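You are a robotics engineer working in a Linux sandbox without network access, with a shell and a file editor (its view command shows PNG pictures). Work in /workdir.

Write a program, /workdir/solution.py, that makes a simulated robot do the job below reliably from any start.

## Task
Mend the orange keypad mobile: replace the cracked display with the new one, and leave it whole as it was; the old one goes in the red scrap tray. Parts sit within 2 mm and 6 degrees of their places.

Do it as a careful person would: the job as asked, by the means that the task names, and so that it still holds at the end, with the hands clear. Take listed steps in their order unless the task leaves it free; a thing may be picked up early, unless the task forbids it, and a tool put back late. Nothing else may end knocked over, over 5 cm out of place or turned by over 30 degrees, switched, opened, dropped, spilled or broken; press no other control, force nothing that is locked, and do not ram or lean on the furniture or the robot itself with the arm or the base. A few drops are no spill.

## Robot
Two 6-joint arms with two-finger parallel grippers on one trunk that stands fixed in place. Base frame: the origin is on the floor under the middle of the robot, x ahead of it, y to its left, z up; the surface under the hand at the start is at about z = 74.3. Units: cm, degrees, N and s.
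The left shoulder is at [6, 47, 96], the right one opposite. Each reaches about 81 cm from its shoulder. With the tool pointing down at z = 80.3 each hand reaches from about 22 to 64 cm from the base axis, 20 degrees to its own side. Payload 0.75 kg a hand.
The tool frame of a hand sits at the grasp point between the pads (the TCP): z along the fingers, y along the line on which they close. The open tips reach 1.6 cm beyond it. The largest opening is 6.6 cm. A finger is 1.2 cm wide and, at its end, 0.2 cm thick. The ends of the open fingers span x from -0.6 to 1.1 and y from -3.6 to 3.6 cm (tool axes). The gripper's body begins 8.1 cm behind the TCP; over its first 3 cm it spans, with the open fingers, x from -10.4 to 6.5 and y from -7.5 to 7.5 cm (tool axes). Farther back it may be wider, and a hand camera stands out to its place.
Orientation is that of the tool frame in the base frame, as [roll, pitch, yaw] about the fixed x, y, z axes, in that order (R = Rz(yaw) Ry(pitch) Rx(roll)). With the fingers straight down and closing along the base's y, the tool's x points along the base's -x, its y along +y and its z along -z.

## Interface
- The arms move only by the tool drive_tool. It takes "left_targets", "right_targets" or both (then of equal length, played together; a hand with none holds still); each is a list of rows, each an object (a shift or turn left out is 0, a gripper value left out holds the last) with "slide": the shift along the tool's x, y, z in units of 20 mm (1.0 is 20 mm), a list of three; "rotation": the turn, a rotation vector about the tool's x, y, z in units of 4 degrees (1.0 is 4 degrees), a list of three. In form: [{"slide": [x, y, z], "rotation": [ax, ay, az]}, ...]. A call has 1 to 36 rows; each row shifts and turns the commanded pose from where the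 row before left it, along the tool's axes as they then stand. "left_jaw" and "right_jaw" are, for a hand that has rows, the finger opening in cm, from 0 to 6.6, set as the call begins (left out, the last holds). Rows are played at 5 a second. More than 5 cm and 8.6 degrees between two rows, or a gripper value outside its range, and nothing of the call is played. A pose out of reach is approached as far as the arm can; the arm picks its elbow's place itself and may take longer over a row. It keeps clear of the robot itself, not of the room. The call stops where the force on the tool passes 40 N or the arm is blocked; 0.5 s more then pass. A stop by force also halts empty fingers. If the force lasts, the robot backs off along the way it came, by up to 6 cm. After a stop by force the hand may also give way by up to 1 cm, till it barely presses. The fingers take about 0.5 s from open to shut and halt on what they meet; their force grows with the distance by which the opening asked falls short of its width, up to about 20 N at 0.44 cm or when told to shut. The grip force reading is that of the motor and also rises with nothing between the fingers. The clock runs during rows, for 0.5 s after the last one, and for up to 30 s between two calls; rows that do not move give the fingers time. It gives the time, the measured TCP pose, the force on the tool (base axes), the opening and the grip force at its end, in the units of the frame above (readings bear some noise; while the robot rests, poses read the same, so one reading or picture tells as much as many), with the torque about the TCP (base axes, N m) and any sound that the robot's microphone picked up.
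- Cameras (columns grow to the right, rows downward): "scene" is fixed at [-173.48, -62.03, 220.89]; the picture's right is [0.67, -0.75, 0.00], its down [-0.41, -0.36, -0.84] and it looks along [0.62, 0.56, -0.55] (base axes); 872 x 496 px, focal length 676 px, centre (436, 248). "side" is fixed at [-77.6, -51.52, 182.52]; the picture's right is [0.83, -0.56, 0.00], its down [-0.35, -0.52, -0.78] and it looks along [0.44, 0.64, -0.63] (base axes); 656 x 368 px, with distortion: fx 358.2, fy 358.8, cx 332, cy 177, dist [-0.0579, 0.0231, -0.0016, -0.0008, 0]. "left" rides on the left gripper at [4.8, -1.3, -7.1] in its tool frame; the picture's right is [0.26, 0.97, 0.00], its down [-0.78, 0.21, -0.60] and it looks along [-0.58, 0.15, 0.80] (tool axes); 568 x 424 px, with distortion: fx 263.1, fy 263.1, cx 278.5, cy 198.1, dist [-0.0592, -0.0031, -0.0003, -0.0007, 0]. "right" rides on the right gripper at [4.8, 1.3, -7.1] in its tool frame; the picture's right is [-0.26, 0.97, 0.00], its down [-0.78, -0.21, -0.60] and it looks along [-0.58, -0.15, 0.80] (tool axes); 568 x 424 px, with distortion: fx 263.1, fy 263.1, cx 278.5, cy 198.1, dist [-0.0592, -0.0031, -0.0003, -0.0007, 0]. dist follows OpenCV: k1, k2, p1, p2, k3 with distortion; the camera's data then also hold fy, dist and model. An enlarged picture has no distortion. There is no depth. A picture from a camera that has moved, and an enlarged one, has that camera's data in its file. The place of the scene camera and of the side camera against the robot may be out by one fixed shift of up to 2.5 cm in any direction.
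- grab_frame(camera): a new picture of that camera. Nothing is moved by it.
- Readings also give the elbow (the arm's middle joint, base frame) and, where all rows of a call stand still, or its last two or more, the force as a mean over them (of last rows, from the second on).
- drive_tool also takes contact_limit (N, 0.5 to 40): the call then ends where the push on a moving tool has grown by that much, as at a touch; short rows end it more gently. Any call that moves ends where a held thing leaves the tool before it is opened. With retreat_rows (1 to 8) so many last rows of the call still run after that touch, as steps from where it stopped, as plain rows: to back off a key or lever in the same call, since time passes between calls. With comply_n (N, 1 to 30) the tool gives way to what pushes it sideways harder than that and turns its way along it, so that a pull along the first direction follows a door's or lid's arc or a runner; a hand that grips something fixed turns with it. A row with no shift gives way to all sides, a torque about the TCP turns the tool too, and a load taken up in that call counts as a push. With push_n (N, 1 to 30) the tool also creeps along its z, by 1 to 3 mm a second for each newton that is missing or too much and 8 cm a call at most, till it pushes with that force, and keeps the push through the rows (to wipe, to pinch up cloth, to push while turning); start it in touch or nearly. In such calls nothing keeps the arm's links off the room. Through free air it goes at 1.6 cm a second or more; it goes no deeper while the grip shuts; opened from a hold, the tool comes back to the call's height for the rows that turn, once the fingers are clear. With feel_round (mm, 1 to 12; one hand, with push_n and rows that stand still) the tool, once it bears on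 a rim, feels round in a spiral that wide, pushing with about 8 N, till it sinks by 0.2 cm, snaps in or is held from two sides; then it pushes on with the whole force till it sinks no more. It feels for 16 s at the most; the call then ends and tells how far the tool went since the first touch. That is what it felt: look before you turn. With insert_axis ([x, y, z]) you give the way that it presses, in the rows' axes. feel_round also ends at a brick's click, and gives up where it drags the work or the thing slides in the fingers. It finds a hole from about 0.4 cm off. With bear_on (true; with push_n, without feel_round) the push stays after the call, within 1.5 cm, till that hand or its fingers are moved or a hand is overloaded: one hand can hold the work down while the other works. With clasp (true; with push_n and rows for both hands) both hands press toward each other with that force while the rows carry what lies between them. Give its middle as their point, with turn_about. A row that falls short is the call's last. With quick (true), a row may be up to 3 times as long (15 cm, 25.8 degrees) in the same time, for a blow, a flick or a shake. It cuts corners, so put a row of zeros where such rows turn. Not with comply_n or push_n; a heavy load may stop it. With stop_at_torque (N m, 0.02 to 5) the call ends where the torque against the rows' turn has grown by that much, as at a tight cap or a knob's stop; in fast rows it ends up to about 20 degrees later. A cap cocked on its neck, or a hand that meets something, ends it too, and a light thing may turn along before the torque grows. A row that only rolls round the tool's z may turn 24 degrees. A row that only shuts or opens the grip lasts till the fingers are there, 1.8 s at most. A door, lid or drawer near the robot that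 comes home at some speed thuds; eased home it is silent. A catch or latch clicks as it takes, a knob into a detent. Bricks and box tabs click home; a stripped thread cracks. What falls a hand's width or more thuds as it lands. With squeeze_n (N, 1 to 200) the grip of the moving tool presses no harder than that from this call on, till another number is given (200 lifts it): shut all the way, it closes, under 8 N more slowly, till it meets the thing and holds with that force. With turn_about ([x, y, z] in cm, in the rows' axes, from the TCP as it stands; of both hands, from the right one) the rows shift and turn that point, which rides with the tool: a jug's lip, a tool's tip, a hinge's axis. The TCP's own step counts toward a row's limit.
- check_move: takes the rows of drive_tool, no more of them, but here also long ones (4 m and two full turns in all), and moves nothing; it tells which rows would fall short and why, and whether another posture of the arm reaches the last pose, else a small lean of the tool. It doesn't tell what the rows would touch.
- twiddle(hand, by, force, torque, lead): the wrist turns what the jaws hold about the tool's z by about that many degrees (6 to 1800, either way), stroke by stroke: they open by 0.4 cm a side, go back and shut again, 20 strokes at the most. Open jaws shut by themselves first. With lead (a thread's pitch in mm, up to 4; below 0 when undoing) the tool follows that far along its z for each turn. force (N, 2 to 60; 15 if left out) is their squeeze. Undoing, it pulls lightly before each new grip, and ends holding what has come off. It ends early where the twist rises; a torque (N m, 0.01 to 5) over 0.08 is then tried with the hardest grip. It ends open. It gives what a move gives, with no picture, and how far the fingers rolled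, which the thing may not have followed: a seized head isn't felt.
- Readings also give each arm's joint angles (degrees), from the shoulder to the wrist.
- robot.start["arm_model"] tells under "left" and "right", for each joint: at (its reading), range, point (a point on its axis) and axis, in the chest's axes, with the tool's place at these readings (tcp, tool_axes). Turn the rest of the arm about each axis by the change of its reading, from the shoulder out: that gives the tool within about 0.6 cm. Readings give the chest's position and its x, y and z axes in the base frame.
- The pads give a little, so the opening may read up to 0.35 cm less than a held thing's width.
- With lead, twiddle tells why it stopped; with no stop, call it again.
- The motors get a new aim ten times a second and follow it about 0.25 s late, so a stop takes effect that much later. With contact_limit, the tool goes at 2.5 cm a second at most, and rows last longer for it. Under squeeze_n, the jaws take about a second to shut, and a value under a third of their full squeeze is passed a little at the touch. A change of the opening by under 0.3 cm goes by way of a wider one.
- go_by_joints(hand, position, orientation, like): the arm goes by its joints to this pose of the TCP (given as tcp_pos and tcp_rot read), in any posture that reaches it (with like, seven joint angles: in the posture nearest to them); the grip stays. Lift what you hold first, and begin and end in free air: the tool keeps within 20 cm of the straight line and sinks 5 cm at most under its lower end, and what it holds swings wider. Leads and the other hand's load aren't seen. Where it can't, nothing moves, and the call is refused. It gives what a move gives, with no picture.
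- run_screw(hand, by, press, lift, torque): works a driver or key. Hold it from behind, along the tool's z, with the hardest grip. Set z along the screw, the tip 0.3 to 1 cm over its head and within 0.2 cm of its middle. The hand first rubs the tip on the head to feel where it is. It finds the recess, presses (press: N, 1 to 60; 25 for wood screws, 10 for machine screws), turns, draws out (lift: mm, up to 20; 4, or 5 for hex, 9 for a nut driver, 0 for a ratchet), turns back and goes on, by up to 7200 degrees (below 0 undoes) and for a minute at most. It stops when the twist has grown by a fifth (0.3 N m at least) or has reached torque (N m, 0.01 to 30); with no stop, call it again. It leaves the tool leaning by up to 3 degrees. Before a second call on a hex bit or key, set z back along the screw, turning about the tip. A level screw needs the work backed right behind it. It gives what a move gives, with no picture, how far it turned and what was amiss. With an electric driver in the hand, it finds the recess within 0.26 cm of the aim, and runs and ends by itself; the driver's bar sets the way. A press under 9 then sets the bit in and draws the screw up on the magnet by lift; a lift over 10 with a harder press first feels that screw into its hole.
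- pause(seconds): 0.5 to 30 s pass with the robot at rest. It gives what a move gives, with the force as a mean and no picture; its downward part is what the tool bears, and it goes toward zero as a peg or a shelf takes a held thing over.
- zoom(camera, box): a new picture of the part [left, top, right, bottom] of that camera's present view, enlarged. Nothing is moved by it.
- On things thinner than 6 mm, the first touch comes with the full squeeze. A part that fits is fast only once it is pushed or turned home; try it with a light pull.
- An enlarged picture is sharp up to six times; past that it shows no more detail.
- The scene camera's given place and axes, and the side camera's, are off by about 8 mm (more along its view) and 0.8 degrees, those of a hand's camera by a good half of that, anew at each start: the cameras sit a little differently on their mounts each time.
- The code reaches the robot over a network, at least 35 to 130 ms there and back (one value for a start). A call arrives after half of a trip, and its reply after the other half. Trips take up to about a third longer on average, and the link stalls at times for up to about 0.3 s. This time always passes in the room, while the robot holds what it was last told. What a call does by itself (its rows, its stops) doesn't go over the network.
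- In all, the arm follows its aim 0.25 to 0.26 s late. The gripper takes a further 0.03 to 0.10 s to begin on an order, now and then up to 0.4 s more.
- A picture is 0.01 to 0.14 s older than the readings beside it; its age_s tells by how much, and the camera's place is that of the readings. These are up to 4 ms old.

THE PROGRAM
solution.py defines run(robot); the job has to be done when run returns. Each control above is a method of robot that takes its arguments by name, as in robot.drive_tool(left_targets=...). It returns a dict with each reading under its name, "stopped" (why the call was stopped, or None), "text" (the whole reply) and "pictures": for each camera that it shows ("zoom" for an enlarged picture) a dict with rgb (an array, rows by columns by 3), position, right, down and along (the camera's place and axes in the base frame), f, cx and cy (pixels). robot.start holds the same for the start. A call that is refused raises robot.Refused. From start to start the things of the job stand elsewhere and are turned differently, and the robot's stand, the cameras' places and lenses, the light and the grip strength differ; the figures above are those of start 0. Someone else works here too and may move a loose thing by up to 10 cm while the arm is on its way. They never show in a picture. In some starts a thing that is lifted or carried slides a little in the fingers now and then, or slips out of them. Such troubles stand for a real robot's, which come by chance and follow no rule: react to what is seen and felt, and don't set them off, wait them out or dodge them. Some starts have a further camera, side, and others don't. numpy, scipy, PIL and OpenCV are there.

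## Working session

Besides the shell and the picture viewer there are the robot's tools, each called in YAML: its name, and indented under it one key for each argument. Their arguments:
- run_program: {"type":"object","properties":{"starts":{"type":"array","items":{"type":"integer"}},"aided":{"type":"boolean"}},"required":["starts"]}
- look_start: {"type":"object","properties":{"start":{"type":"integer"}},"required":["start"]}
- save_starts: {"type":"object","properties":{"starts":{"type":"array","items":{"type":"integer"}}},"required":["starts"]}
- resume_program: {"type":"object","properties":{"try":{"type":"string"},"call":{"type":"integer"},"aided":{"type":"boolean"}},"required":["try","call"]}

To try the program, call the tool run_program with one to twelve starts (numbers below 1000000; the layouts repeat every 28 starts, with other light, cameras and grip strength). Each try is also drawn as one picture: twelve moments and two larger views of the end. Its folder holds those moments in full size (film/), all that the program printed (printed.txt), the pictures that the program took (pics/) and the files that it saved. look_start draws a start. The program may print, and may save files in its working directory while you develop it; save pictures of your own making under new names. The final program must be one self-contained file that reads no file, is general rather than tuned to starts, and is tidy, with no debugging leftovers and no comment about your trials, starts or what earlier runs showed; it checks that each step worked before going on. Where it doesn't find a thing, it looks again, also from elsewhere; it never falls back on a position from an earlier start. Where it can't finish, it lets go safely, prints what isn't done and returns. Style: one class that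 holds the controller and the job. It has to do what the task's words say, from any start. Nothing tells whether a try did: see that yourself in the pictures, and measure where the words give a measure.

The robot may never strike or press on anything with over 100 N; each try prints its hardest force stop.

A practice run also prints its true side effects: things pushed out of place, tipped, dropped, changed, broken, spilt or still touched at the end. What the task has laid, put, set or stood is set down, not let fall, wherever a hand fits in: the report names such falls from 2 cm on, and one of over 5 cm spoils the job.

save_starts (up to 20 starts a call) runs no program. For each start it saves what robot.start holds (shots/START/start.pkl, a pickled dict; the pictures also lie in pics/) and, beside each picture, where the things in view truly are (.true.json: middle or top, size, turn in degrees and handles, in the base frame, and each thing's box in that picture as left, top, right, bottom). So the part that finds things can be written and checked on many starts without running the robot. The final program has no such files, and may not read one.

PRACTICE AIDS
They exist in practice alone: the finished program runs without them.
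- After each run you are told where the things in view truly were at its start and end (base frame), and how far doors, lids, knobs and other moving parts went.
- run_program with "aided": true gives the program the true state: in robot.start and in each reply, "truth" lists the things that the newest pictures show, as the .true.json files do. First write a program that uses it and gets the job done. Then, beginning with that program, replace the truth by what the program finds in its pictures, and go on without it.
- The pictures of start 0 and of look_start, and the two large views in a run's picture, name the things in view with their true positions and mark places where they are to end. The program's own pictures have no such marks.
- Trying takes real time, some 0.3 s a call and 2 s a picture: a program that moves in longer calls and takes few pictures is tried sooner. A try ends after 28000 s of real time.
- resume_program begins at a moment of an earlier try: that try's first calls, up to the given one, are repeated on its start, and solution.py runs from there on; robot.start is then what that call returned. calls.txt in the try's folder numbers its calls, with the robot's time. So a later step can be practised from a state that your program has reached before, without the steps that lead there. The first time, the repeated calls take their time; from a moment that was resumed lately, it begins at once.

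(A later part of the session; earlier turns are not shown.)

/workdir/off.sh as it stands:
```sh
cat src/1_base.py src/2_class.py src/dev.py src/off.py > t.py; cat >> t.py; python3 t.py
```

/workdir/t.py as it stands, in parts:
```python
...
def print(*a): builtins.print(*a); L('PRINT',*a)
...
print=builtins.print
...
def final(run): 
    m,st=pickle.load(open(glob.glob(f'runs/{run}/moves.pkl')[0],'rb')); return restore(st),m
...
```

```bash
cd /workdir && sed -n 100,150p runs/032_start11/log.txt | sed 's/  */ /g' | cut -c1-210; ls runs/032_start11 | grep -v -e '^p[0-9]' -e '^v[0-9]'; grep -n -B2 -A6 '234\.[0-9]' runs/032_start11/calls.txt | cut -c1-200
```

```text
 p46 fix r ok 393/488 jump [ 0.03 -0.02 -0.08 -0.12 -0.15 -0.11] tip [ 3.63 -0.07 1.79]
 p46 see old ok sh0.92 n195 col0.49 [ 3.19 0.01 0.35 0.19 0.12 -0.02] d [-0.01 0.01 0.05 0.19 0.12 -0.02] TRUE 3.2,0.0 z0.3..0.8 y0 t0
 settle 3 [-0.11 0.01 0. -0.02 0.3 0.04]
 shut w 4.09 tip [3.09 0.04 0.57]
 p47 see old ok sh0.91 n163 col0.53 [2.94 0.28 1.37 0.41 0.4 0.14] d [-0.04 0.04 0.25 -0.2 -0.18 0.16] TRUE 2.9,0.3 z1.5..2.1 y0 t1
 held w 4.09 grasp off [ 0.06 -0. 0.1 -0.27 -0.27 -0.06] clicks 0
 carry to [ 20.03 -12.9 -1.59 -0.4 -0.27 -3.11]
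 ! 234.9 stopped in row 9 (right hand): the held thing left the tool; the commanded pose is now the measured one ['stopped in row 9 (right hand): the held thing left the tool; the commanded pose is now the meas
PRINT Trying again: the cracked display slipped out of the fingers.
 p48 fix r ok 498/591 jump [-0.07 -0.03 -0.02 0.01 0. 0. ] tip [ 3.5 -0.2 8.95]
 p49 see old ok sh0.92 n200 col0.45 [ 5.89 -2. 0.95 -0.23 0.07 -0.21] d [-0.11 -0. -0.05 -0.23 0.07 -0.21] TRUE 5.9,-2.0 z0.9..1.4 y0 t0
 p49 see old ok sh0.65 n128 col0.21 [ 5.88 -2. 0.95 -0.08 0.33 179.82] d [ -0.12 -0. -0.05 -0.08 0.33 179.82] TRUE 5.9,-2.0 z0.9..1.4 y0 t0
 p49 see old ok sh0.67 n132 col0.21 [ 5.89 -2. 0.95 -0.07 0.8 179.76] d [ -0.11 -0. -0.05 -0.07 0.8 179.76] TRUE 5.9,-2.0 z0.9..1.4 y0 t0
== pick old from loose t=239.7 call 182 cpu 50 right at [0. 0. 0.17] dir 0 lean 15 cost 0.0
 p50 fix r ok 718/765 jump [ 0.66 -0.05 0.04 -0.43 -0.51 -0.21] tip [ 5.96 -1.94 4.93]
 p51 see old ok sh0.97 n181 col0.50 [ 5.9 -2.06 1.02 -0.06 0.05 -0.15] d [ 0.02 -0.06 0.07 0.17 -0.03 0.06] TRUE 5.9,-2.0 z0.9..1.4 y0 t0
 settle 7 [ 0.68 -0.63 -0.07 -2.02 -3.85 -0.48]
 settle 5 [-0.1 0. 0. -0.5 -1.81 -0.06]
 shut w 4.11 tip [ 5.74 -2. 1.17]
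 p52 see old ok sh0.88 n122 col0.41 [ 5.06 -1.45 2.79 2.05 1.82 -0.27] d [-0.04 0.08 0.01 0.67 0.04 0.13] TRUE 5.0,-1.3 z2.8..3.7 y0 t3
 held w 4.11 grasp off [0.11 0.01 0.03 1.28 2.04 0.11] clicks 0
 carry to [ 20.03 -12.9 -1.59 -0.4 -0.27 -3.11]
 p53 fix r ok 63/65 jump [ 0.06 -0.1 -0.04 -0.07 -0. -0.15] tip [ 18.4 -12.09 2.09]
 p53 see tray ok sh0.98 n57 col0.32 [ 19.99 -13.09 -2.01 0.02 -0.03 -3.23] d [-0.02 -0.19 -0.02 0.41 0.25 -0.12] TRUE 20.0,-13.0 z-2.0..0.4 y-3 t0
 p54 see old ok sh0.94 n165 col0.77 [ 19.22 -12.69 2.42 1.46 1.46 -3.26] d [-0.01 0.01 -0.01 0.55 0.37 0.09] TRUE 19.3,-12.6 z2.3..3.0 y-3 t2
 settle 8 [-0.55 0.23 0.1 0.21 -0.85 -0.11]
 let go [ 19.44 -12.86 -1.56 0.26 -0.88 -3.34] F [-1.2, -0.7, 6.6]
 p55 see old ok sh0.96 n199 col0.58 [ 19.39 -12.69 -1.56 0.01 0.58 -3.44] d [-0.06 0.16 0. -0.29 1.45 -0.11] TRUE 19.4,-12.6 z-1.6..-1.1 y-3 t0
== pick new from loose t=288.4 call 217 cpu 53 right at [0. 0. 0.13] dir 180 lean 10 cost 2.6
 p56 fix r FAILED 0/0 jump [0. 0. 0. 0. 0. 0.] tip [21.37 -3.45 1.79]
 p57 see new ok sh0.90 n163 col0.94 [22.28 -3.89 -1.96 -0.54 -0.06 -7.49] d [ 0.46 -0.13 -0.07 0.17 0.24 -0.2 ] TRUE 21.7,-3.6 z-2.0..-1.5 y-7 t0
 settle 7 [-0.52 0.57 0.42 0.51 0.34 -0.85]
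 settle 13 [-0.12 0.12 0.06 -0.48 -1.45 -0.83]
 shut w 4.1 tip [22.18 -3.8 -1.79]
 p58 see new ok sh0.99 n165 col0.80 [21.87 -3.08 -0.92 0.7 0.71 -7.46] d [ 0. 0.06 -0.03 -0.04 -0.09 0.12] TRUE 21.3,-2.9 z-1.0..-0.3 y-7 t2
 held w 4.1 grasp off [ 0.11 -0.01 -0.08 0.35 1.29 0.65] clicks 0
 insert 319.0
 carry to [3.2 0. 0.3 0. 0. 0. ]
 -> [-0.75 0.17 2.5 1.08 1. 0.4 ] did [ 15.3 21.23 -50.24 -5.02 27.23 13.95] F 0.7
 p59 fix r ok 157/237 jump [ 0.36 0.18 -0.04 0.28 1.85 0.05] tip [2.69 0.36 2.97]
 p59 see new ok sh0.96 n127 col0.69 [2.8 0.35 2.77 1.32 3.04 0.41] d [-0. 0. 0.01 -0.04 0.19 -0.02] TRUE 1.8,0.4 z2.7..3.5 y0 t2
 -> [-0.78 0.32 2.12 0.88 0.77 0.56] did [ 0.77 2.79 -5.07 -1.72 4.07 1.65] F 0.2
 -> [-0.82 0.7 2.84 1.55 0.43 -0.01] did [ 0.04 -0. -1.46 -0.9 1.17 0.97] F -0.1
 -> [-0.83 0.7 2.35 1.13 0.05 -0.04] did [-0.01 0.98 -1. 0.02 0.58 0.08] F 0.2
 -> [-0.57 0.46 1.31 0.48 -0.92 -0.05] did [ 0.07 1. -0.03 -0.22 0.17 0.16] F 1.0
 -> [-0.41 0.25 0.58 -0.14 -1.49 0.33] did [ 0. 0.81 -0.2 0.1 0.26 -0.38] F 5.3
 settle 5 [-0.42 0.25 -0.17 -0.14 -1.49 0.33]
 -> [-0.47 0.32 0.49 -0.24 -1.48 0.35] did [-0.04 0.42 -0.65 0.08 0.3 -0.05] F 11.0
 -> [-0.48 0.33 0.44 -0.24 -1.58 0.35] did [ 0.02 0.16 -0.23 -0.07 0.14 0.05] F 12.1
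 -> [-0.46 0.35 0.28 -0.14 -1.49 0.33] did [-0.02 -0.01 0.35 0. -0.48 -0.05] F 13.4
 -> [-0.47 0.37 0.26 -0.04 -1.49 0.31] did [ 0.03 -0.01 0.06 -0.08 -0.12 0.05] F 13.3
calls.txt
film
film.png
log.txt
moves.pkl
pics
printed.txt
solution.py
steps.pkl
175-175 232.3 s drive_tool
176-176 232.4 s zoom
177:177 234.9 s drive_tool
178-178 236.3 s drive_tool
179-179 237.5 s drive_tool
180-180 239.7 s drive_tool
181-181 239.8 s grab_frame
182-182 242.4 s zoom
183-183 251.8 s drive_tool
```

```bash
cd /workdir && sh off.sh <<'E'
S,moves=final('032_start11')
np.set_printoptions(precision=1,suppress=True,linewidth=200)
for i,m in enumerate(moves):
    side,step,held,q0,goal,q,aim,e=m
    if side=='right' and i>len(moves)-75 and i< len(moves)-35: print(i,step,held,'goal',goal,'q-goal',q-goal,'aim-goal',aim-goal)
E
```

```text
57 0.5 False goal [ 51.2  73.3  27.9  -9.   89.4 -35.6] q-goal [ 0.1  0.4 -1.9  0.1  0.9  0.1] aim-goal [-0.1 -0.6  0.1  0.2 -0.4 -0.1]
58 0.5 False goal [ 51.2  73.3  27.9  -9.   89.4 -35.6] q-goal [ 0.2  0.8 -2.9  0.1  1.1  0.1] aim-goal [-0.2 -2.3  0.1  0.4 -0.6 -0. ]
59 1.3 True goal [ 50.5  43.4  91.8  -9.9  59.2 -28.1] q-goal [ 0.3 -0.1 -0.8  0.2 -0.2  0.3] aim-goal [-0.1 -0.1  0.2  0.1 -0.6  0.2]
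60 1.5 True goal [ 50.8  41.7  90.8  -9.6  60.7 -28.2] q-goal [-0.  -0.1 -1.6  0.2  0.3 -0.1] aim-goal [ 0.  -1.9 -0.9  0.4 -0.2 -0.2]
61 0.5 True goal [ 50.8  40.4  92.   -9.9  61.5 -28.1] q-goal [ 0.2 -0.3 -1.   0.1 -0.1  0.3] aim-goal [ 0.  -1.9  0.2  0.1 -0.2  0. ]
62 0.5 True goal [ 50.7  44.8  91.6 -10.   58.  -27.6] q-goal [ 0.3  0.1 -0.8  0.2  0.   0.2] aim-goal [-0.1 -0.1 -0.1  0.2 -0.6  0. ]
63 0.5 False goal [ 51.4  43.8  89.6 -10.3  61.5 -27.1] q-goal [ 0.  -0.4 -1.2 -0.1 -0.1  0. ] aim-goal [-0.  -1.9 -0.5  0.3 -0.3 -0.2]
64 2.5 False goal [ 30.6  38.4  95.7  12.5  39.9 121.1] q-goal [ 0.3 -0.2 -0.5  0.2 -0.2  0.3] aim-goal [-0.  -0.   0.2  0.4 -0.6 -0.2]
65 0.5 False goal [ 30.2  40.3  97.2  13.6  36.3 119.4] q-goal [ 0.2 -0.4 -0.4  0.5 -0.4  0. ] aim-goal [-0.3 -0.   0.3  0.4 -0.6 -0.2]
66 0.5 False goal [ 30.2  41.6  97.3  14.1  35.1 118.9] q-goal [ 0.1 -0.3 -0.3  0.  -0.4  0.2] aim-goal [-0.2 -0.   0.3  0.2 -0.6 -0.2]
67 0.5 False goal [ 30.2  41.6  97.3  14.1  35.1 118.9] q-goal [ 0.2 -0.5 -0.6 -0.1 -0.1  0.6] aim-goal [-0.3 -1.8  0.3  0.2 -0.3 -0.2]
68 1.3 True goal [ 45.6  63.3  45.8   7.1  63.8 135.8] q-goal [ 0.4 -0.3 -0.9 -0.1 -0.3  0. ] aim-goal [ 0.2 -0.3 -1.   0.2 -0.2 -0.3]
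69 0.5 True goal [ 46.5  65.4  42.2   5.4  66.8 137.5] q-goal [ 0.3  0.3 -2.3 -0.1  0.8 -0.1] aim-goal [ 0.2 -0.3 -1.   0.2 -0.2 -0.3]
70 0.5 True goal [ 49.   78.2  16.7  -2.   88.4 141.9] q-goal [ 0.3  2.6 -7.  -0.1  3.  -0.3] aim-goal [ 0.2 -0.5 -1.   0.2 -0.3 -0.3]
71 0.5 True goal [ 49.1  78.1  16.9  -1.9  88.4 141.9] q-goal [ 0.1 -2.4  1.1 -0.  -1.8 -0.1] aim-goal [-0.2 -0.5  0.1  0.2 -0.5 -0.2]
72 0.5 True goal [ 48.9  78.3  16.6  -1.7  88.5 141.5] q-goal [ 0.1 -2.4  0.6  0.1 -1.8 -0.1] aim-goal [-0.1 -0.5 -0.9  0.2 -0.2 -0.3]
73 0.5 True goal [ 49.   78.3  16.6  -1.6  88.3 141.5] q-goal [ 0.1 -1.6 -1.2  0.  -0.8  0.1] aim-goal [-0.1 -0.5 -1.   0.2  0.  -0.3]
74 0.5 True goal [ 48.9  77.   19.2  -1.6  86.9 141.6] q-goal [ 0.2 -1.6  1.1 -0.  -2.   0.2] aim-goal [-0.2 -0.4  0.2  0.2 -0.5 -0.3]
75 1.3 True goal [ 43.3  52.6  71.4  -2.8  60.  137.1] q-goal [ 0.1 -1.9  0.1  0.5 -1.3 -0. ] aim-goal [-0.3 -2.   0.2  0.2 -0.5 -0.4]
76 0.5 True goal [ 43.3  53.9  71.5  -2.9  58.5 137.1] q-goal [ 0.1 -1.4 -0.1  0.1 -1.4  0.3] aim-goal [-0.1 -0.1 -0.6  0.2 -0.2 -0.3]
77 0.5 False goal [ 43.4  49.5  70.4  -2.5  59.2 137.5] q-goal [ 0.  -1.7 -0.1  0.1 -1.2  0.1] aim-goal [-0.1 -2.  -0.9  0.1  0.2 -0.3]
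78 0.5 False goal [ 43.5  46.6  70.   -2.4  57.4 137.9] q-goal [-0.  -1.6 -0.1  0.1 -1.2  0. ] aim-goal [-0.1 -2.  -0.9  0.1  0.2 -0.3]
79 2.5 False goal [ 38.5  45.2  68.2  12.9  58.7 124.4] q-goal [-0.1 -1.6  0.1  0.2 -1.5 -0.2] aim-goal [-0.3 -0.  -1.   0.2  0.2 -0.4]
80 2.5 False goal [ 43.1  42.6  88.8  -1.5  29.8 127.2] q-goal [-0.  -1.2 -0.1  0.5 -1.3 -0.5] aim-goal [-0.1  0.1  0.3  0.1 -0.4 -0.3]
81 0.5 False goal [ 42.8  44.4  89.6  -0.5  27.2 126.3] q-goal [ 0.  -1.2  0.2  0.2 -1.5  0. ] aim-goal [-0.2  0.1  0.3  0.2 -0.4 -0.3]
82 0.5 False goal [ 42.8  45.6  89.6  -0.4  26.  126.3] q-goal [ 0.1 -1.2  0.1 -0.2 -1.2  0.5] aim-goal [-0.1  0.1 -0.6  0.1  0.2 -0.3]
83 0.5 False goal [ 42.8  45.6  89.6  -0.4  26.  126.3] q-goal [ 0.1 -1.  -0.1  0.1 -0.4 -0.1] aim-goal [-0.1  0.1 -0.2 -0.   0.7 -0.1]
84 0.5 False goal [ 42.8  45.6  89.6  -0.4  26.  126.3] q-goal [ 0.1 -0.9  0.1 -0.2 -0.8  0.5] aim-goal [-0.1  0.2  0.1 -0.3  0.7  0. ]
85 0.5 False goal [ 42.8  45.6  89.6  -0.4  26.  126.3] q-goal [ 0.1 -0.7 -0.1  0.5 -0.6 -0.3] aim-goal [-0.2  0.3 -0.2  0.1  0.7 -0.2]
86 0.5 False goal [ 43.2  40.8  88.5  -1.8  29.3 128.2] q-goal [ 0.  -1.5 -0.3  0.3 -0.6 -0.2] aim-goal [-0.1 -1.9 -0.9  0.   0.7 -0.2]
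87 2.5 False goal [ 42.8  42.2  89.4  -0.5  29.7 126.4] q-goal [-0.1 -1.   0.3  0.1 -0.7  0.1] aim-goal [-0.4  0.3  0.3  0.1  0.7 -0.2]
88 0.5 False goal [ 42.8  44.4  89.8  -0.5  26.9 126.3] q-goal [-0.1 -0.7 -0.1 -0.2 -1.8  0.4] aim-goal [-0.1  0.3 -0.4 -0.  -0.4 -0.2]
89 0.5 False goal [ 42.8  45.6  89.8  -0.5  25.7 126.3] q-goal [-0.  -0.9 -0.1  0.3 -0.5 -0.2] aim-goal [-0.1  0.3 -0.2  0.1  0.7 -0.2]
90 0.5 False goal [ 42.8  45.6  89.8  -0.5  25.7 126.3] q-goal [-0.  -0.6 -0.2 -0.1 -0.5  0.3] aim-goal [-0.1  0.4  0.3 -0.1  0.7 -0.2]
91 0.5 False goal [ 42.8  45.6  89.8  -0.5  25.7 126.3] q-goal [-0.1 -1.6 -0.1  0.3 -0.6 -0.3] aim-goal [-0.1 -1.9  0.3 -0.1  0.7 -0.1]
92 0.5 False goal [ 42.8  45.6  89.8  -0.5  25.7 126.3] q-goal [-0.  -0.6 -0.1  0.4 -0.6 -0.3] aim-goal [-0.1  0.4 -0.2 -0.1  0.7 -0.2]
93 0.5 False goal [ 42.7  40.5  88.9   0.1  29.9 125.8] q-goal [-0.  -1.5 -0.7  0.4 -0.2 -0.6] aim-goal [-0.1 -1.9 -0.9 -0.1  0.7 -0.1]
94 2.5 False goal [ 42.8  42.1  89.6  -0.6  29.4 126.4] q-goal [ 0.2 -0.8  0.1  0.1 -1.4  0.2] aim-goal [ 0.1  0.5  0.3 -0.2 -0.4 -0.1]
95 0.5 False goal [ 42.7  44.4  89.7  -0.3  26.9 126.3] q-goal [ 0.1 -0.7 -0.1  0.2 -1.7 -0.1] aim-goal [-0.2  0.5 -0.4 -0.  -0.4 -0.1]
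```

```bash
cd /workdir && for d in runs/03[012]_*; do echo -n "$d "; awk '/== pick board from seat/{f=1} f&&/see board/{print; n++} n==2{exit}' $d/log.txt | sed 's/  */ /g' | cut -c1-75 | tr '\n' '|'; echo; done; cat src/off.py | head -60; cat sm.py
```

```text
runs/030_start0  p41 see board ok sh0.75 n158 col0.49 [ 0.03 -0.02 0.98 -0.42 0.49 0.14] d | p42 see board ok sh0.76 n117 col0.41 [ 0.11 0.06 1.94 0.43 -0.22 -0.12] d |
runs/031_start11  p41 see board ok sh0.86 n139 col0.44 [-0.01 0.01 0.98 -0.04 0.07 0.12] d [| p42 see board ok sh0.85 n101 col0.51 [-0.14 0.16 1.77 0.17 0.4 -0.34] d [-|
runs/031_start16  p41 see board ok sh0.79 n127 col0.49 [ 0.04 -0.03 0.98 -0.88 0.18 -0.32] d| p42 see board ok sh0.86 n104 col0.57 [-0.02 0.2 1.79 0.32 0.44 -0. ] d [ 0|
runs/031_start3  p41 see board ok sh0.81 n152 col0.54 [ 0.06 0.07 1.1 0.63 1.93 -0.21] d [ | p42 see board ok sh0.80 n112 col0.50 [ 0.23 0.24 1.81 0.55 -0.31 0.24] d [|
runs/031_start5  p40 see board ok sh0.88 n181 col0.37 [ 0.02 0.05 0.98 0.25 -0.08 0.17] d [| p41 see board ok sh0.78 n118 col0.32 [ 0.2 0.13 1.72 0.13 0.08 -0.1 ] d [ |
runs/032_start1  p41 see board ok sh0.80 n167 col0.82 [-0. 0.04 0.95 0.37 -0.07 0.27] d [-0| p42 see board ok sh0.86 n132 col0.77 [ 0.16 0.18 1.69 0.59 -0.1 0.01] d [ |
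runs/032_start11  p41 see board ok sh0.86 n141 col0.83 [0.02 0.03 0.98 0. 0.29 0.18] d [0.02| p42 see board ok sh0.91 n102 col0.79 [-0.08 0.2 2.01 -0.01 0.68 0.14] d [ |
runs/032_start2  p41 see board ok sh0.81 n173 col0.81 [0.04 0.04 1.01 0.84 0.96 0.12] d [0.| p42 see board ok sh0.79 n122 col0.79 [ 0.17 0.14 1.63 0.16 0.06 -0.11] d [|
runs/032_start4  p43 see board ok sh0.88 n179 col0.78 [0.04 0.06 0.97 0.48 0.31 0.22] d [0.| p44 see board ok sh0.81 n124 col0.77 [0.21 0.17 1.84 0.57 0.27 0.01] d [-0|
runs/032_start6 
runs/032_start7  p41 see board ok sh0.91 n187 col0.84 [ 0.02 0.02 0.98 0.37 -0. 0.14] d [ 0| p42 see board ok sh0.83 n129 col0.81 [ 0.23 0.07 1.95 0.1 -0.27 -0.22] d [|
import zlib,glob,sys
def L(*a): builtins.print(*a)
print=builtins.print
def restore(st,start=0):
    d=pickle.load(open(f'shots/{start}/start.pkl','rb'))
    S=Mender(Record(start=d,Refused=ValueError)); S.estimate=st['estimate']; S.covariance=st['covariance']
    for a,b in zip(S.arms,st['arms']): a.__dict__.update(b); a.held=a.held and S.parts[a.held]
    by={a.side:a for a in S.arms}; S.active=by.get(st['active']); S.by=by
    for n,p in st['parts'].items():
        S.parts[n].__dict__.update(p)
        if 'grip' in p: S.parts[n].grip=Record(**{**p['grip'],'arm':by[p['grip']['arm']]})
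    S.clutter=st['clutter'].astype('f4'); S.ribs=st.get('ribs',st['clutter']*np.nan).astype('f4'); S.mat_seen=st['mat_seen']; S.off_mat=st.get('off_mat',S.off_mat); S.clicks=st['clicks']
    return S
def load(run,no):
    d=pickle.loads(zlib.decompress(open(glob.glob(f'runs/{run}/p{no:03d}.pkl')[0],'rb').read()))
    S=restore(d['state']); arm=S.by[d['side']]; d['shot']['rgb']=cv2.imdecode(d['shot']['rgb'],-1)
    pic=picture(d['shot'],arm.gain,S.scene(S.view(arm))); pic.hidden=finger_mask(pic,arm.mount,arm.opening); pic.raw=d['shot']['rgb']; pic.truth=d['truth']; pic.origin=d['origin']; pic.no=no
    return S,arm,pic
def final(run): 
    m,st=pickle.load(open(glob.glob(f'runs/{run}/moves.pkl')[0],'rb')); return restore(st),m
def rect(pic,T,z,xr,yr,s=80,step=1):
    xs=np.arange(xr[0],xr[1],1/s); ys=np.arange(yr[1],yr[0],-1/s)
    im=np.clip(sample(pic.rgb,project(pic,apply(T,np.stack([*np.meshgrid(xs,ys),np.full((len(ys),len(xs)),z)],-1)))),0,255).astype('u1')
    for x in np.arange(np.ceil(xr[0]),xr[1],step):
        u=int(round((x-xr[0])*s)); im[::6,min(u,im.shape[1]-1)]=(255,0,0); cv2.putText(im,f'{x:g}',(u+2,11),0,.4,(255,255,0))
    for y in np.arange(np.ceil(yr[0]+1e-6),yr[1],step):
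        v=int(round((yr[1]-y)*s)); im[min(v,len(im)-1),::6]=(255,0,0); cv2.putText(im,f'{y:g}',(2,v-2),0,.4,(255,255,0))
    return im
def tile(ims,cols,out='m.png'):
    h=max(i.shape[0] for i in ims);w=max(i.shape[1] for i in ims); rows=(len(ims)+cols-1)//cols
    M=np.zeros((rows*h,cols*w,3),np.uint8)
    for k,i in enumerate(ims): M[k//cols*h:k//cols*h+i.shape[0],k%cols*w:k%cols*w+i.shape[1]]=i
    cv2.imwrite(out,M[:,:,::-1])
def mapimg(S,extra=(),s=2,text=''):
    H=S.heights(extra=extra,surroundings=False); im=np.zeros(H.shape+(3,),'u1'); c=np.fmax(S.clutter,S.ribs)
    im[np.isnan(c)]=(40,40,40); im[c<.3]=(60,110,170); im[c>=.3]=(150,60,60); im[S.off_mat>0]//=2
    m=H>MAT+.05; im[m]=np.clip(120+(H[m,None]+2)*30,0,255)
    im=cv2.resize(im[::-1],None,fx=s,fy=s,interpolation=0); cv2.putText(im,text,(3,14),0,.5,(255,255,0)); return im
def residuals(pic,S,arm,part,T):
    """mean outward residual (cm) of each solid's edges, by side, with xy/yaw refitted at the known height"""
    view=S.view(arm); others=S.scene(view,but=part); k=len(others)
    f=refine(pic,others+[(part.shape,view@T)],[k],view@T,(.2,.2,.001,.01,.01,2),(6,4,2)); sc=others+[(part.shape,f.T)]
    e=visible_edges(pic,sc,[k]); r,found,_=edge_offsets(pic,e,5); P=apply(inv(f.T),e.X); sh=part.shape
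    i=norm(P[:,None]-sh.points[None],axis=2).argmin(1); out=np.cross(sh.directions[i],[0,0,1.])
    px=((project(pic,e.X+1e-3*out@f.T[:3,:3].T)-e.uv)*e.normal).sum(1)*1e3; d=r/px; res={}
    for o in np.unique(sh.owners[i]):
        for name,v in (('+x',(1,0,0)),('-x',(-1,0,0)),('+y',(0,1,0)),('-y',(0,-1,0))):
            m=(sh.owners[i]==o)&(out@np.array(v)>.7)&found
            if m.sum()>1: res[f'{o}{name}']=round(float(np.median(d[m])),3)
    return res,overlay(pic,sc,[k],str(pic.no))
import sys,glob,re
for d in sorted(glob.glob(f'runs/{sys.argv[1]}*'),key=lambda d:d):
    out=[];cur=None
    for l in open(d+'/log.txt'):
        if l.startswith('== pick'):
            w=l.split(); m=re.search(r'(left|right).*dir (\S+) lean (\S+) cost (\S+)',l)
            cur=[f'{w[2][:4]}<{w[4][0]} {m[1][0]}{m[3]}'+(f' c{m[4]}' if float(m[4])>3 else ''),0,0,False,'']; out.append(cur)
        elif cur is None:
            if 'PRINT' in l or 'False' in l: out.append([l.strip()[:60],0,0,False,''])
        elif l.startswith('  insert'): cur[3]=True
        elif 'settle' in l: cur[2 if cur[3] else 1]+=1
        elif 'PRINT Try' in l or 'PRINT Back' in l or 'PRINT Not' in l: cur[4]+=' !'+l.split(': ',1)[1].strip()[:45]
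        elif 'heard' in l: cur[4]+=' '+re.search(r"heard: ([^']*)",l)[1]
        elif l.startswith('END'): out.append([' '.join(l.split()[:9]),0,0,False,''])
    print(d[5:],' | '.join(c[0]+(f' s{c[1]}' if c[1]>2 else '')+(f' in{c[2]}' if c[3] else '')+c[4] for c in out))
```

```bash
cd /workdir && sed -n '/^def likeness/,/^def cells/p' src/1_base.py
```

```text
def likeness(pic, rgb, colour):
    """From 0 to 1: how well pixels of a picture match a colour (one index, or one for each pixel)."""
    # Glare can make the main board as bright as the mat, but its blue stays the more violet one.
    red, green, blue = np.moveaxis(rgb, -1, 0)
    violet = np.clip(((red + blue) / 2 - green) / 4, 0, 1) * np.clip((blue - red) / 15 - 1, 0, 1)
    mean, glossy = RGB[colour], GLOSSY[colour]
    length, tint = norm(mean, axis=-1), mean - mean.mean(-1, keepdims=True)
    rgb = np.where(rgb > pic.ceiling, np.maximum(rgb, mean), rgb)
    glare = rgb.mean(-1) - mean.mean(-1) * (rgb * tint).sum(-1) / ((tint ** 2).sum(-1) + 1)
    rgb = rgb - (np.clip(glare, 0, 0.15 * length) * glossy)[..., None]
    scale = (rgb * mean).sum(-1) / length ** 2
    hue_error = norm(rgb - scale[..., None] * mean, axis=-1) / (7 + 0.05 * norm(rgb, axis=-1))
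    brightness_error = (scale - 1) / (SPREAD[colour] * 0.6 + 0.08 + 12 / length + 0.1 * glossy)
    match = 1 / (1 + ((hue_error ** 2 + brightness_error ** 2) / 3) ** 2)
    return np.select([np.equal(colour, COLOUR_INDEX['navy']), np.equal(colour, COLOUR_INDEX['mat'])],
                     [np.maximum(0.6 * match, violet), match * (1 - violet)], match).astype(np.float32)


def cast(scene, directions):
    """First hits of camera rays on a scene of (shape, pose in the camera's frame): depth, colour, member, solid."""
    depth = np.full(len(directions), 1e6)
    colour, member, solid = (np.full(len(directions), -1) for _ in range(3))
    for k, (form, T) in enumerate(scene):
        origin = (-T[:3, 3] @ T[:3, :3]).astype(np.float32)
        v = (directions @ T[:3, :3]).astype(np.float32)
        v[np.abs(v) < 1e-7] = 1e-7
        a, b = (form.low - origin) / v, (form.high - origin) / v
        index = np.flatnonzero(np.minimum(a, b).max(1) <= np.maximum(a, b).min(1))
        v = v[index]
        enter = np.full((len(index), len(form.lo)), -1e9, np.float32)
        leave = -enter
        for axis in range(3):
            a, b = ((bound[:, axis] - origin[axis]).astype(np.float32) / v[:, axis, None] for bound in (form.lo, form.hi))
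            near = np.minimum(a, b)
            enter, leave = np.maximum(enter, near), np.minimum(leave, np.maximum(a, b))
        hit, on_side, r = (enter <= leave) & (enter > 0), (enter > near).astype(int), form.round
        offset = 2 * (origin[:2] + enter[:, r, None] * v[:, None, :2]) - (form.lo + form.hi)[r, :2]
        hit[:, r] &= ((offset / (form.hi - form.lo)[r, :2]) ** 2).sum(-1) <= 1
        enter = np.where(hit, enter - 1e-5 * np.arange(len(form.lo)), 1e6)
        first = enter.argmin(1)
        t = enter[np.arange(len(first)), first]
        nearer = t < depth[index] - 1e-4
        index, first = index[nearer], first[nearer]
        depth[index], member[index], solid[index] = t[nearer], k, first
        colour[index] = form.colour[first, on_side[nearer, first]]
    return depth, colour, member, solid


def moved(scene, moving, motion):
    return [(form, motion @ T if k in moving else T) for k, (form, T) in enumerate(scene)]


def visible_edges(pic, scene, moving):
    """The outline points of the scene's moving members that part two colours in this view."""
    X, direction, owner = [], [], []
    for k in moving:
        form, T = scene[k]
        points, along = apply(T, form.points), form.directions @ T[:3, :3].T
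        side = unit(np.cross(along, points))
        side *= np.sign((side * (form.outward @ T[:3, :3].T)).sum(1))[:, None]
        X.append(points + side * form.bevels[:, None])
        direction.append(along)
        owner.append(np.c_[np.full(len(points), k), form.owners])
    X, direction, owner = np.vstack(X), np.vstack(direction), np.vstack(owner)
    uv = project(pic, X)
    ok = in_view(pic, uv) & (X[:, 2] > 2) & ((X[:, :2] ** 2).sum(1) < 2.4 * X[:, 2] ** 2)
    X, direction, owner, uv = X[ok], direction[ok], owner[ok], uv[ok]
    tangent = unit(project(pic, X + 0.01 * direction) - uv)
    normal = np.c_[-tangent[:, 1], tangent[:, 0]]
    flanks = (uv[:, None] + normal[:, None] * [[-1.6], [1.6]]).reshape(-1, 2)
    depth, colour, member, solid = (a.reshape(-1, 2) for a in cast(scene, rays(pic, flanks)))
    own = (member == owner[:, :1]) & (solid == owner[:, 1:]) & (np.abs(depth - X[:, 2:]) < 0.5)
    ok = own.any(1) & ~(~own & (depth < X[:, 2:] - 0.25)).any(1) & (colour.min(1) >= 0)
    ok &= pic.quality[colour[:, 1], colour[:, 0]] > 1.3
    # The outline of a thing in front must not be taken for an edge that runs close beside it.
    others = [member for k, member in enumerate(scene) if k not in moving and member[0] is not JIG]
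    beside = (uv[:, None] + normal[:, None] * [[-7], [7]]).reshape(-1, 2)
    ok &= cast(others, rays(pic, beside))[0].reshape(-1, 2).min(1) > X[:, 2] - 0.8
    return Record(X=X[ok], direction=direction[ok], uv=uv[ok], normal=normal[ok], tangent=tangent[ok],
                  weights=pic.contrast[colour[ok, 1], colour[ok, 0]])


def edge_offsets(pic, edges, reach):
    """For each expected edge point: how many pixels off the edge lies, whether it was found, and its contrast."""
    steps = np.arange(-reach - 2, reach + 2.01, 0.5)
    uv = edges.uv[:, None] + edges.normal[:, None] * steps[:, None]
    profile = sum(sample(pic.rgb, uv + edges.tangent[:, None] * s) for s in (-1, 0, 1)) / 3
    profile = (profile * edges.weights[:, None]).sum(2)
    rise = (profile[:, 8:] - profile[:, :-8]) * 0.3 + (profile[:, 6:-2] - profile[:, 2:-6]) * 0.7
    steps, inner = steps[5:-5], rise[:, 1:-1]
    peak = (inner >= rise[:, :-2]) & (inner > rise[:, 2:]) & (inner > 0.16)
    score = np.where(peak, np.minimum(inner, 0.9) * np.exp(-0.7 * (steps / reach) ** 2), 0)
    best, i = score.argmax(1), np.arange(len(score))
    a, b, c = rise[i, best], rise[i, best + 1], rise[i, best + 2]
    return steps[best] + 0.25 * (a - c) / np.minimum(a - 2 * b + c, -1e-6), score[i, best] > 0, b


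def edge_jacobian(pic, edges, T):
    """Pixels along each edge's normal for 1 cm or 1 degree of the frame T."""
    lever = edges.X - T[:3, 3]
    motions = [T[:3, i] for i in range(3)] + [np.cross(T[:3, i], lever) * np.pi / 180 for i in range(3)]
    return np.stack([((project(pic, edges.X + 1e-3 * m) - edges.uv) * edges.normal).sum(1) * 1e3 for m in motions], 1)


def refine(pic, scene, moving, start, sigma, reaches=(6, 4, 2), traced=None):
    """Fits the frame with which the scene's moving members go to the picture's edges, from start and within sigma.

    The edges are those of the traced members, or of all that move.
    """
    prior = np.diag(1 / np.asarray(sigma, float) ** 2)
    fit = nothing = Record(T=start, share=0.0, count=0, covariance=inv(prior))
    for reach in reaches:
        edges = visible_edges(pic, moved(scene, moving, fit.T @ inv(start)), traced or moving)
        if len(edges.X) < 8:
            return nothing
        offsets, found, strength = edge_offsets(pic, edges, reach)
        J, so_far, x = edge_jacobian(pic, edges, fit.T), untwist(inv(start) @ fit.T), np.zeros(6)
        for scale in (reach, reach / 2, max(reach / 4, 0.6), max(reach / 5, 0.6)):
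            w = found * np.minimum(strength, 0.7) / (1 + ((offsets - J @ x) / scale) ** 2) ** 2
            information = J.T @ (J * w[:, None]) + prior
            x = np.linalg.solve(information, J.T @ (w * offsets) - prior @ so_far)
        good = found & (np.abs(offsets - J @ x) < 1.0)
        fit = Record(T=fit.T @ twist(x), share=good.mean(), count=int(good.sum()),
                     covariance=inv(information - 0.98 * prior))
    return fit


def search(pic, scene, moving, start, span, turns=(0,)):
    """The shift (up to span along the frame's x and y) and turn about its z with the most contrast on the edges."""
    edges = visible_edges(pic, scene, moving)
    if len(edges.X) < 8:
        return start
    some = np.linspace(0, len(edges.X) - 1, min(len(edges.X), 260)).astype(int)
    points, directions = apply(inv(start), edges.X[some]), edges.direction[some] @ start[:3, :3]
    scale = pic.f[0] / np.median(edges.X[:, 2])
    blur = float(np.clip(span * scale / 9, 1.2, 5.0))
    image, step = cv2.GaussianBlur(pic.rgb, (0, 0), blur * 0.6), blur * 1.2 / scale
    steps = np.arange(-np.ceil(span / step), np.ceil(span / step) + 1) * step
    shifts = np.stack(np.meshgrid(steps, steps, [0.0]), -1).reshape(-1, 3)
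    best = (-np.inf, start)
    for angle in turns:
        R = rotation_by((0, 0, angle))
        turned = points @ R.T
        uv = project(pic, apply(start, turned[None] + shifts[:, None]))
        tangent = unit(project(pic, apply(start, turned + 0.01 * directions @ R.T)) - project(pic, apply(start, turned)))
        normal = np.c_[-tangent[:, 1], tangent[:, 0]] * blur
        rise = ((sample(image, uv + normal) - sample(image, uv - normal)) * edges.weights[some]).sum(2)
        score = np.clip(rise, -0.1, 0.5).mean(1)
        if score.max() > best[0]:
            best = (score.max(), start @ pose(R, shifts[score.argmax()]))
    return best[1]


def agreement(pic, scene, k):
    """How much better the picture's colours fit the scene with member k than without it, from -1 to 1."""
    form, T = scene[k]
    box = project(pic, apply(T, box_corners(form.low, form.high)))
    lo, hi = np.clip(box.min(0), 0, pic.size), np.clip(box.max(0), 0, pic.size)
    uv = np.stack(np.meshgrid(*(np.linspace(a, b, 44) for a, b in zip(lo, hi))), -1).reshape(-1, 2)
    uv = uv[in_view(pic, uv)]
    directions = rays(pic, uv)
    depth, colour, _, _ = cast([scene[k]], directions)
    depth_behind, behind, _, _ = cast(scene[:k] + scene[k + 1:], directions)
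    shows = (colour >= 0) & (depth < depth_behind + 0.3)
    if shows.sum() < 30:
        return 0.0
    rgb = sample(pic.rgb, uv[shows][None])[0]
    return float((likeness(pic, rgb, colour[shows]) - likeness(pic, rgb, behind[shows])).mean())


# ---------------------------------------------------------------- maps of the bench, seen from above

CELL = 0.25
MAP_ORIGIN = np.array([-36.0, -32.0])
MAP = np.stack(np.meshgrid(np.arange(-36, 36, CELL), np.arange(-32, 28, CELL), [0.0]), -1)[:, :, 0]


def cells(points):
```

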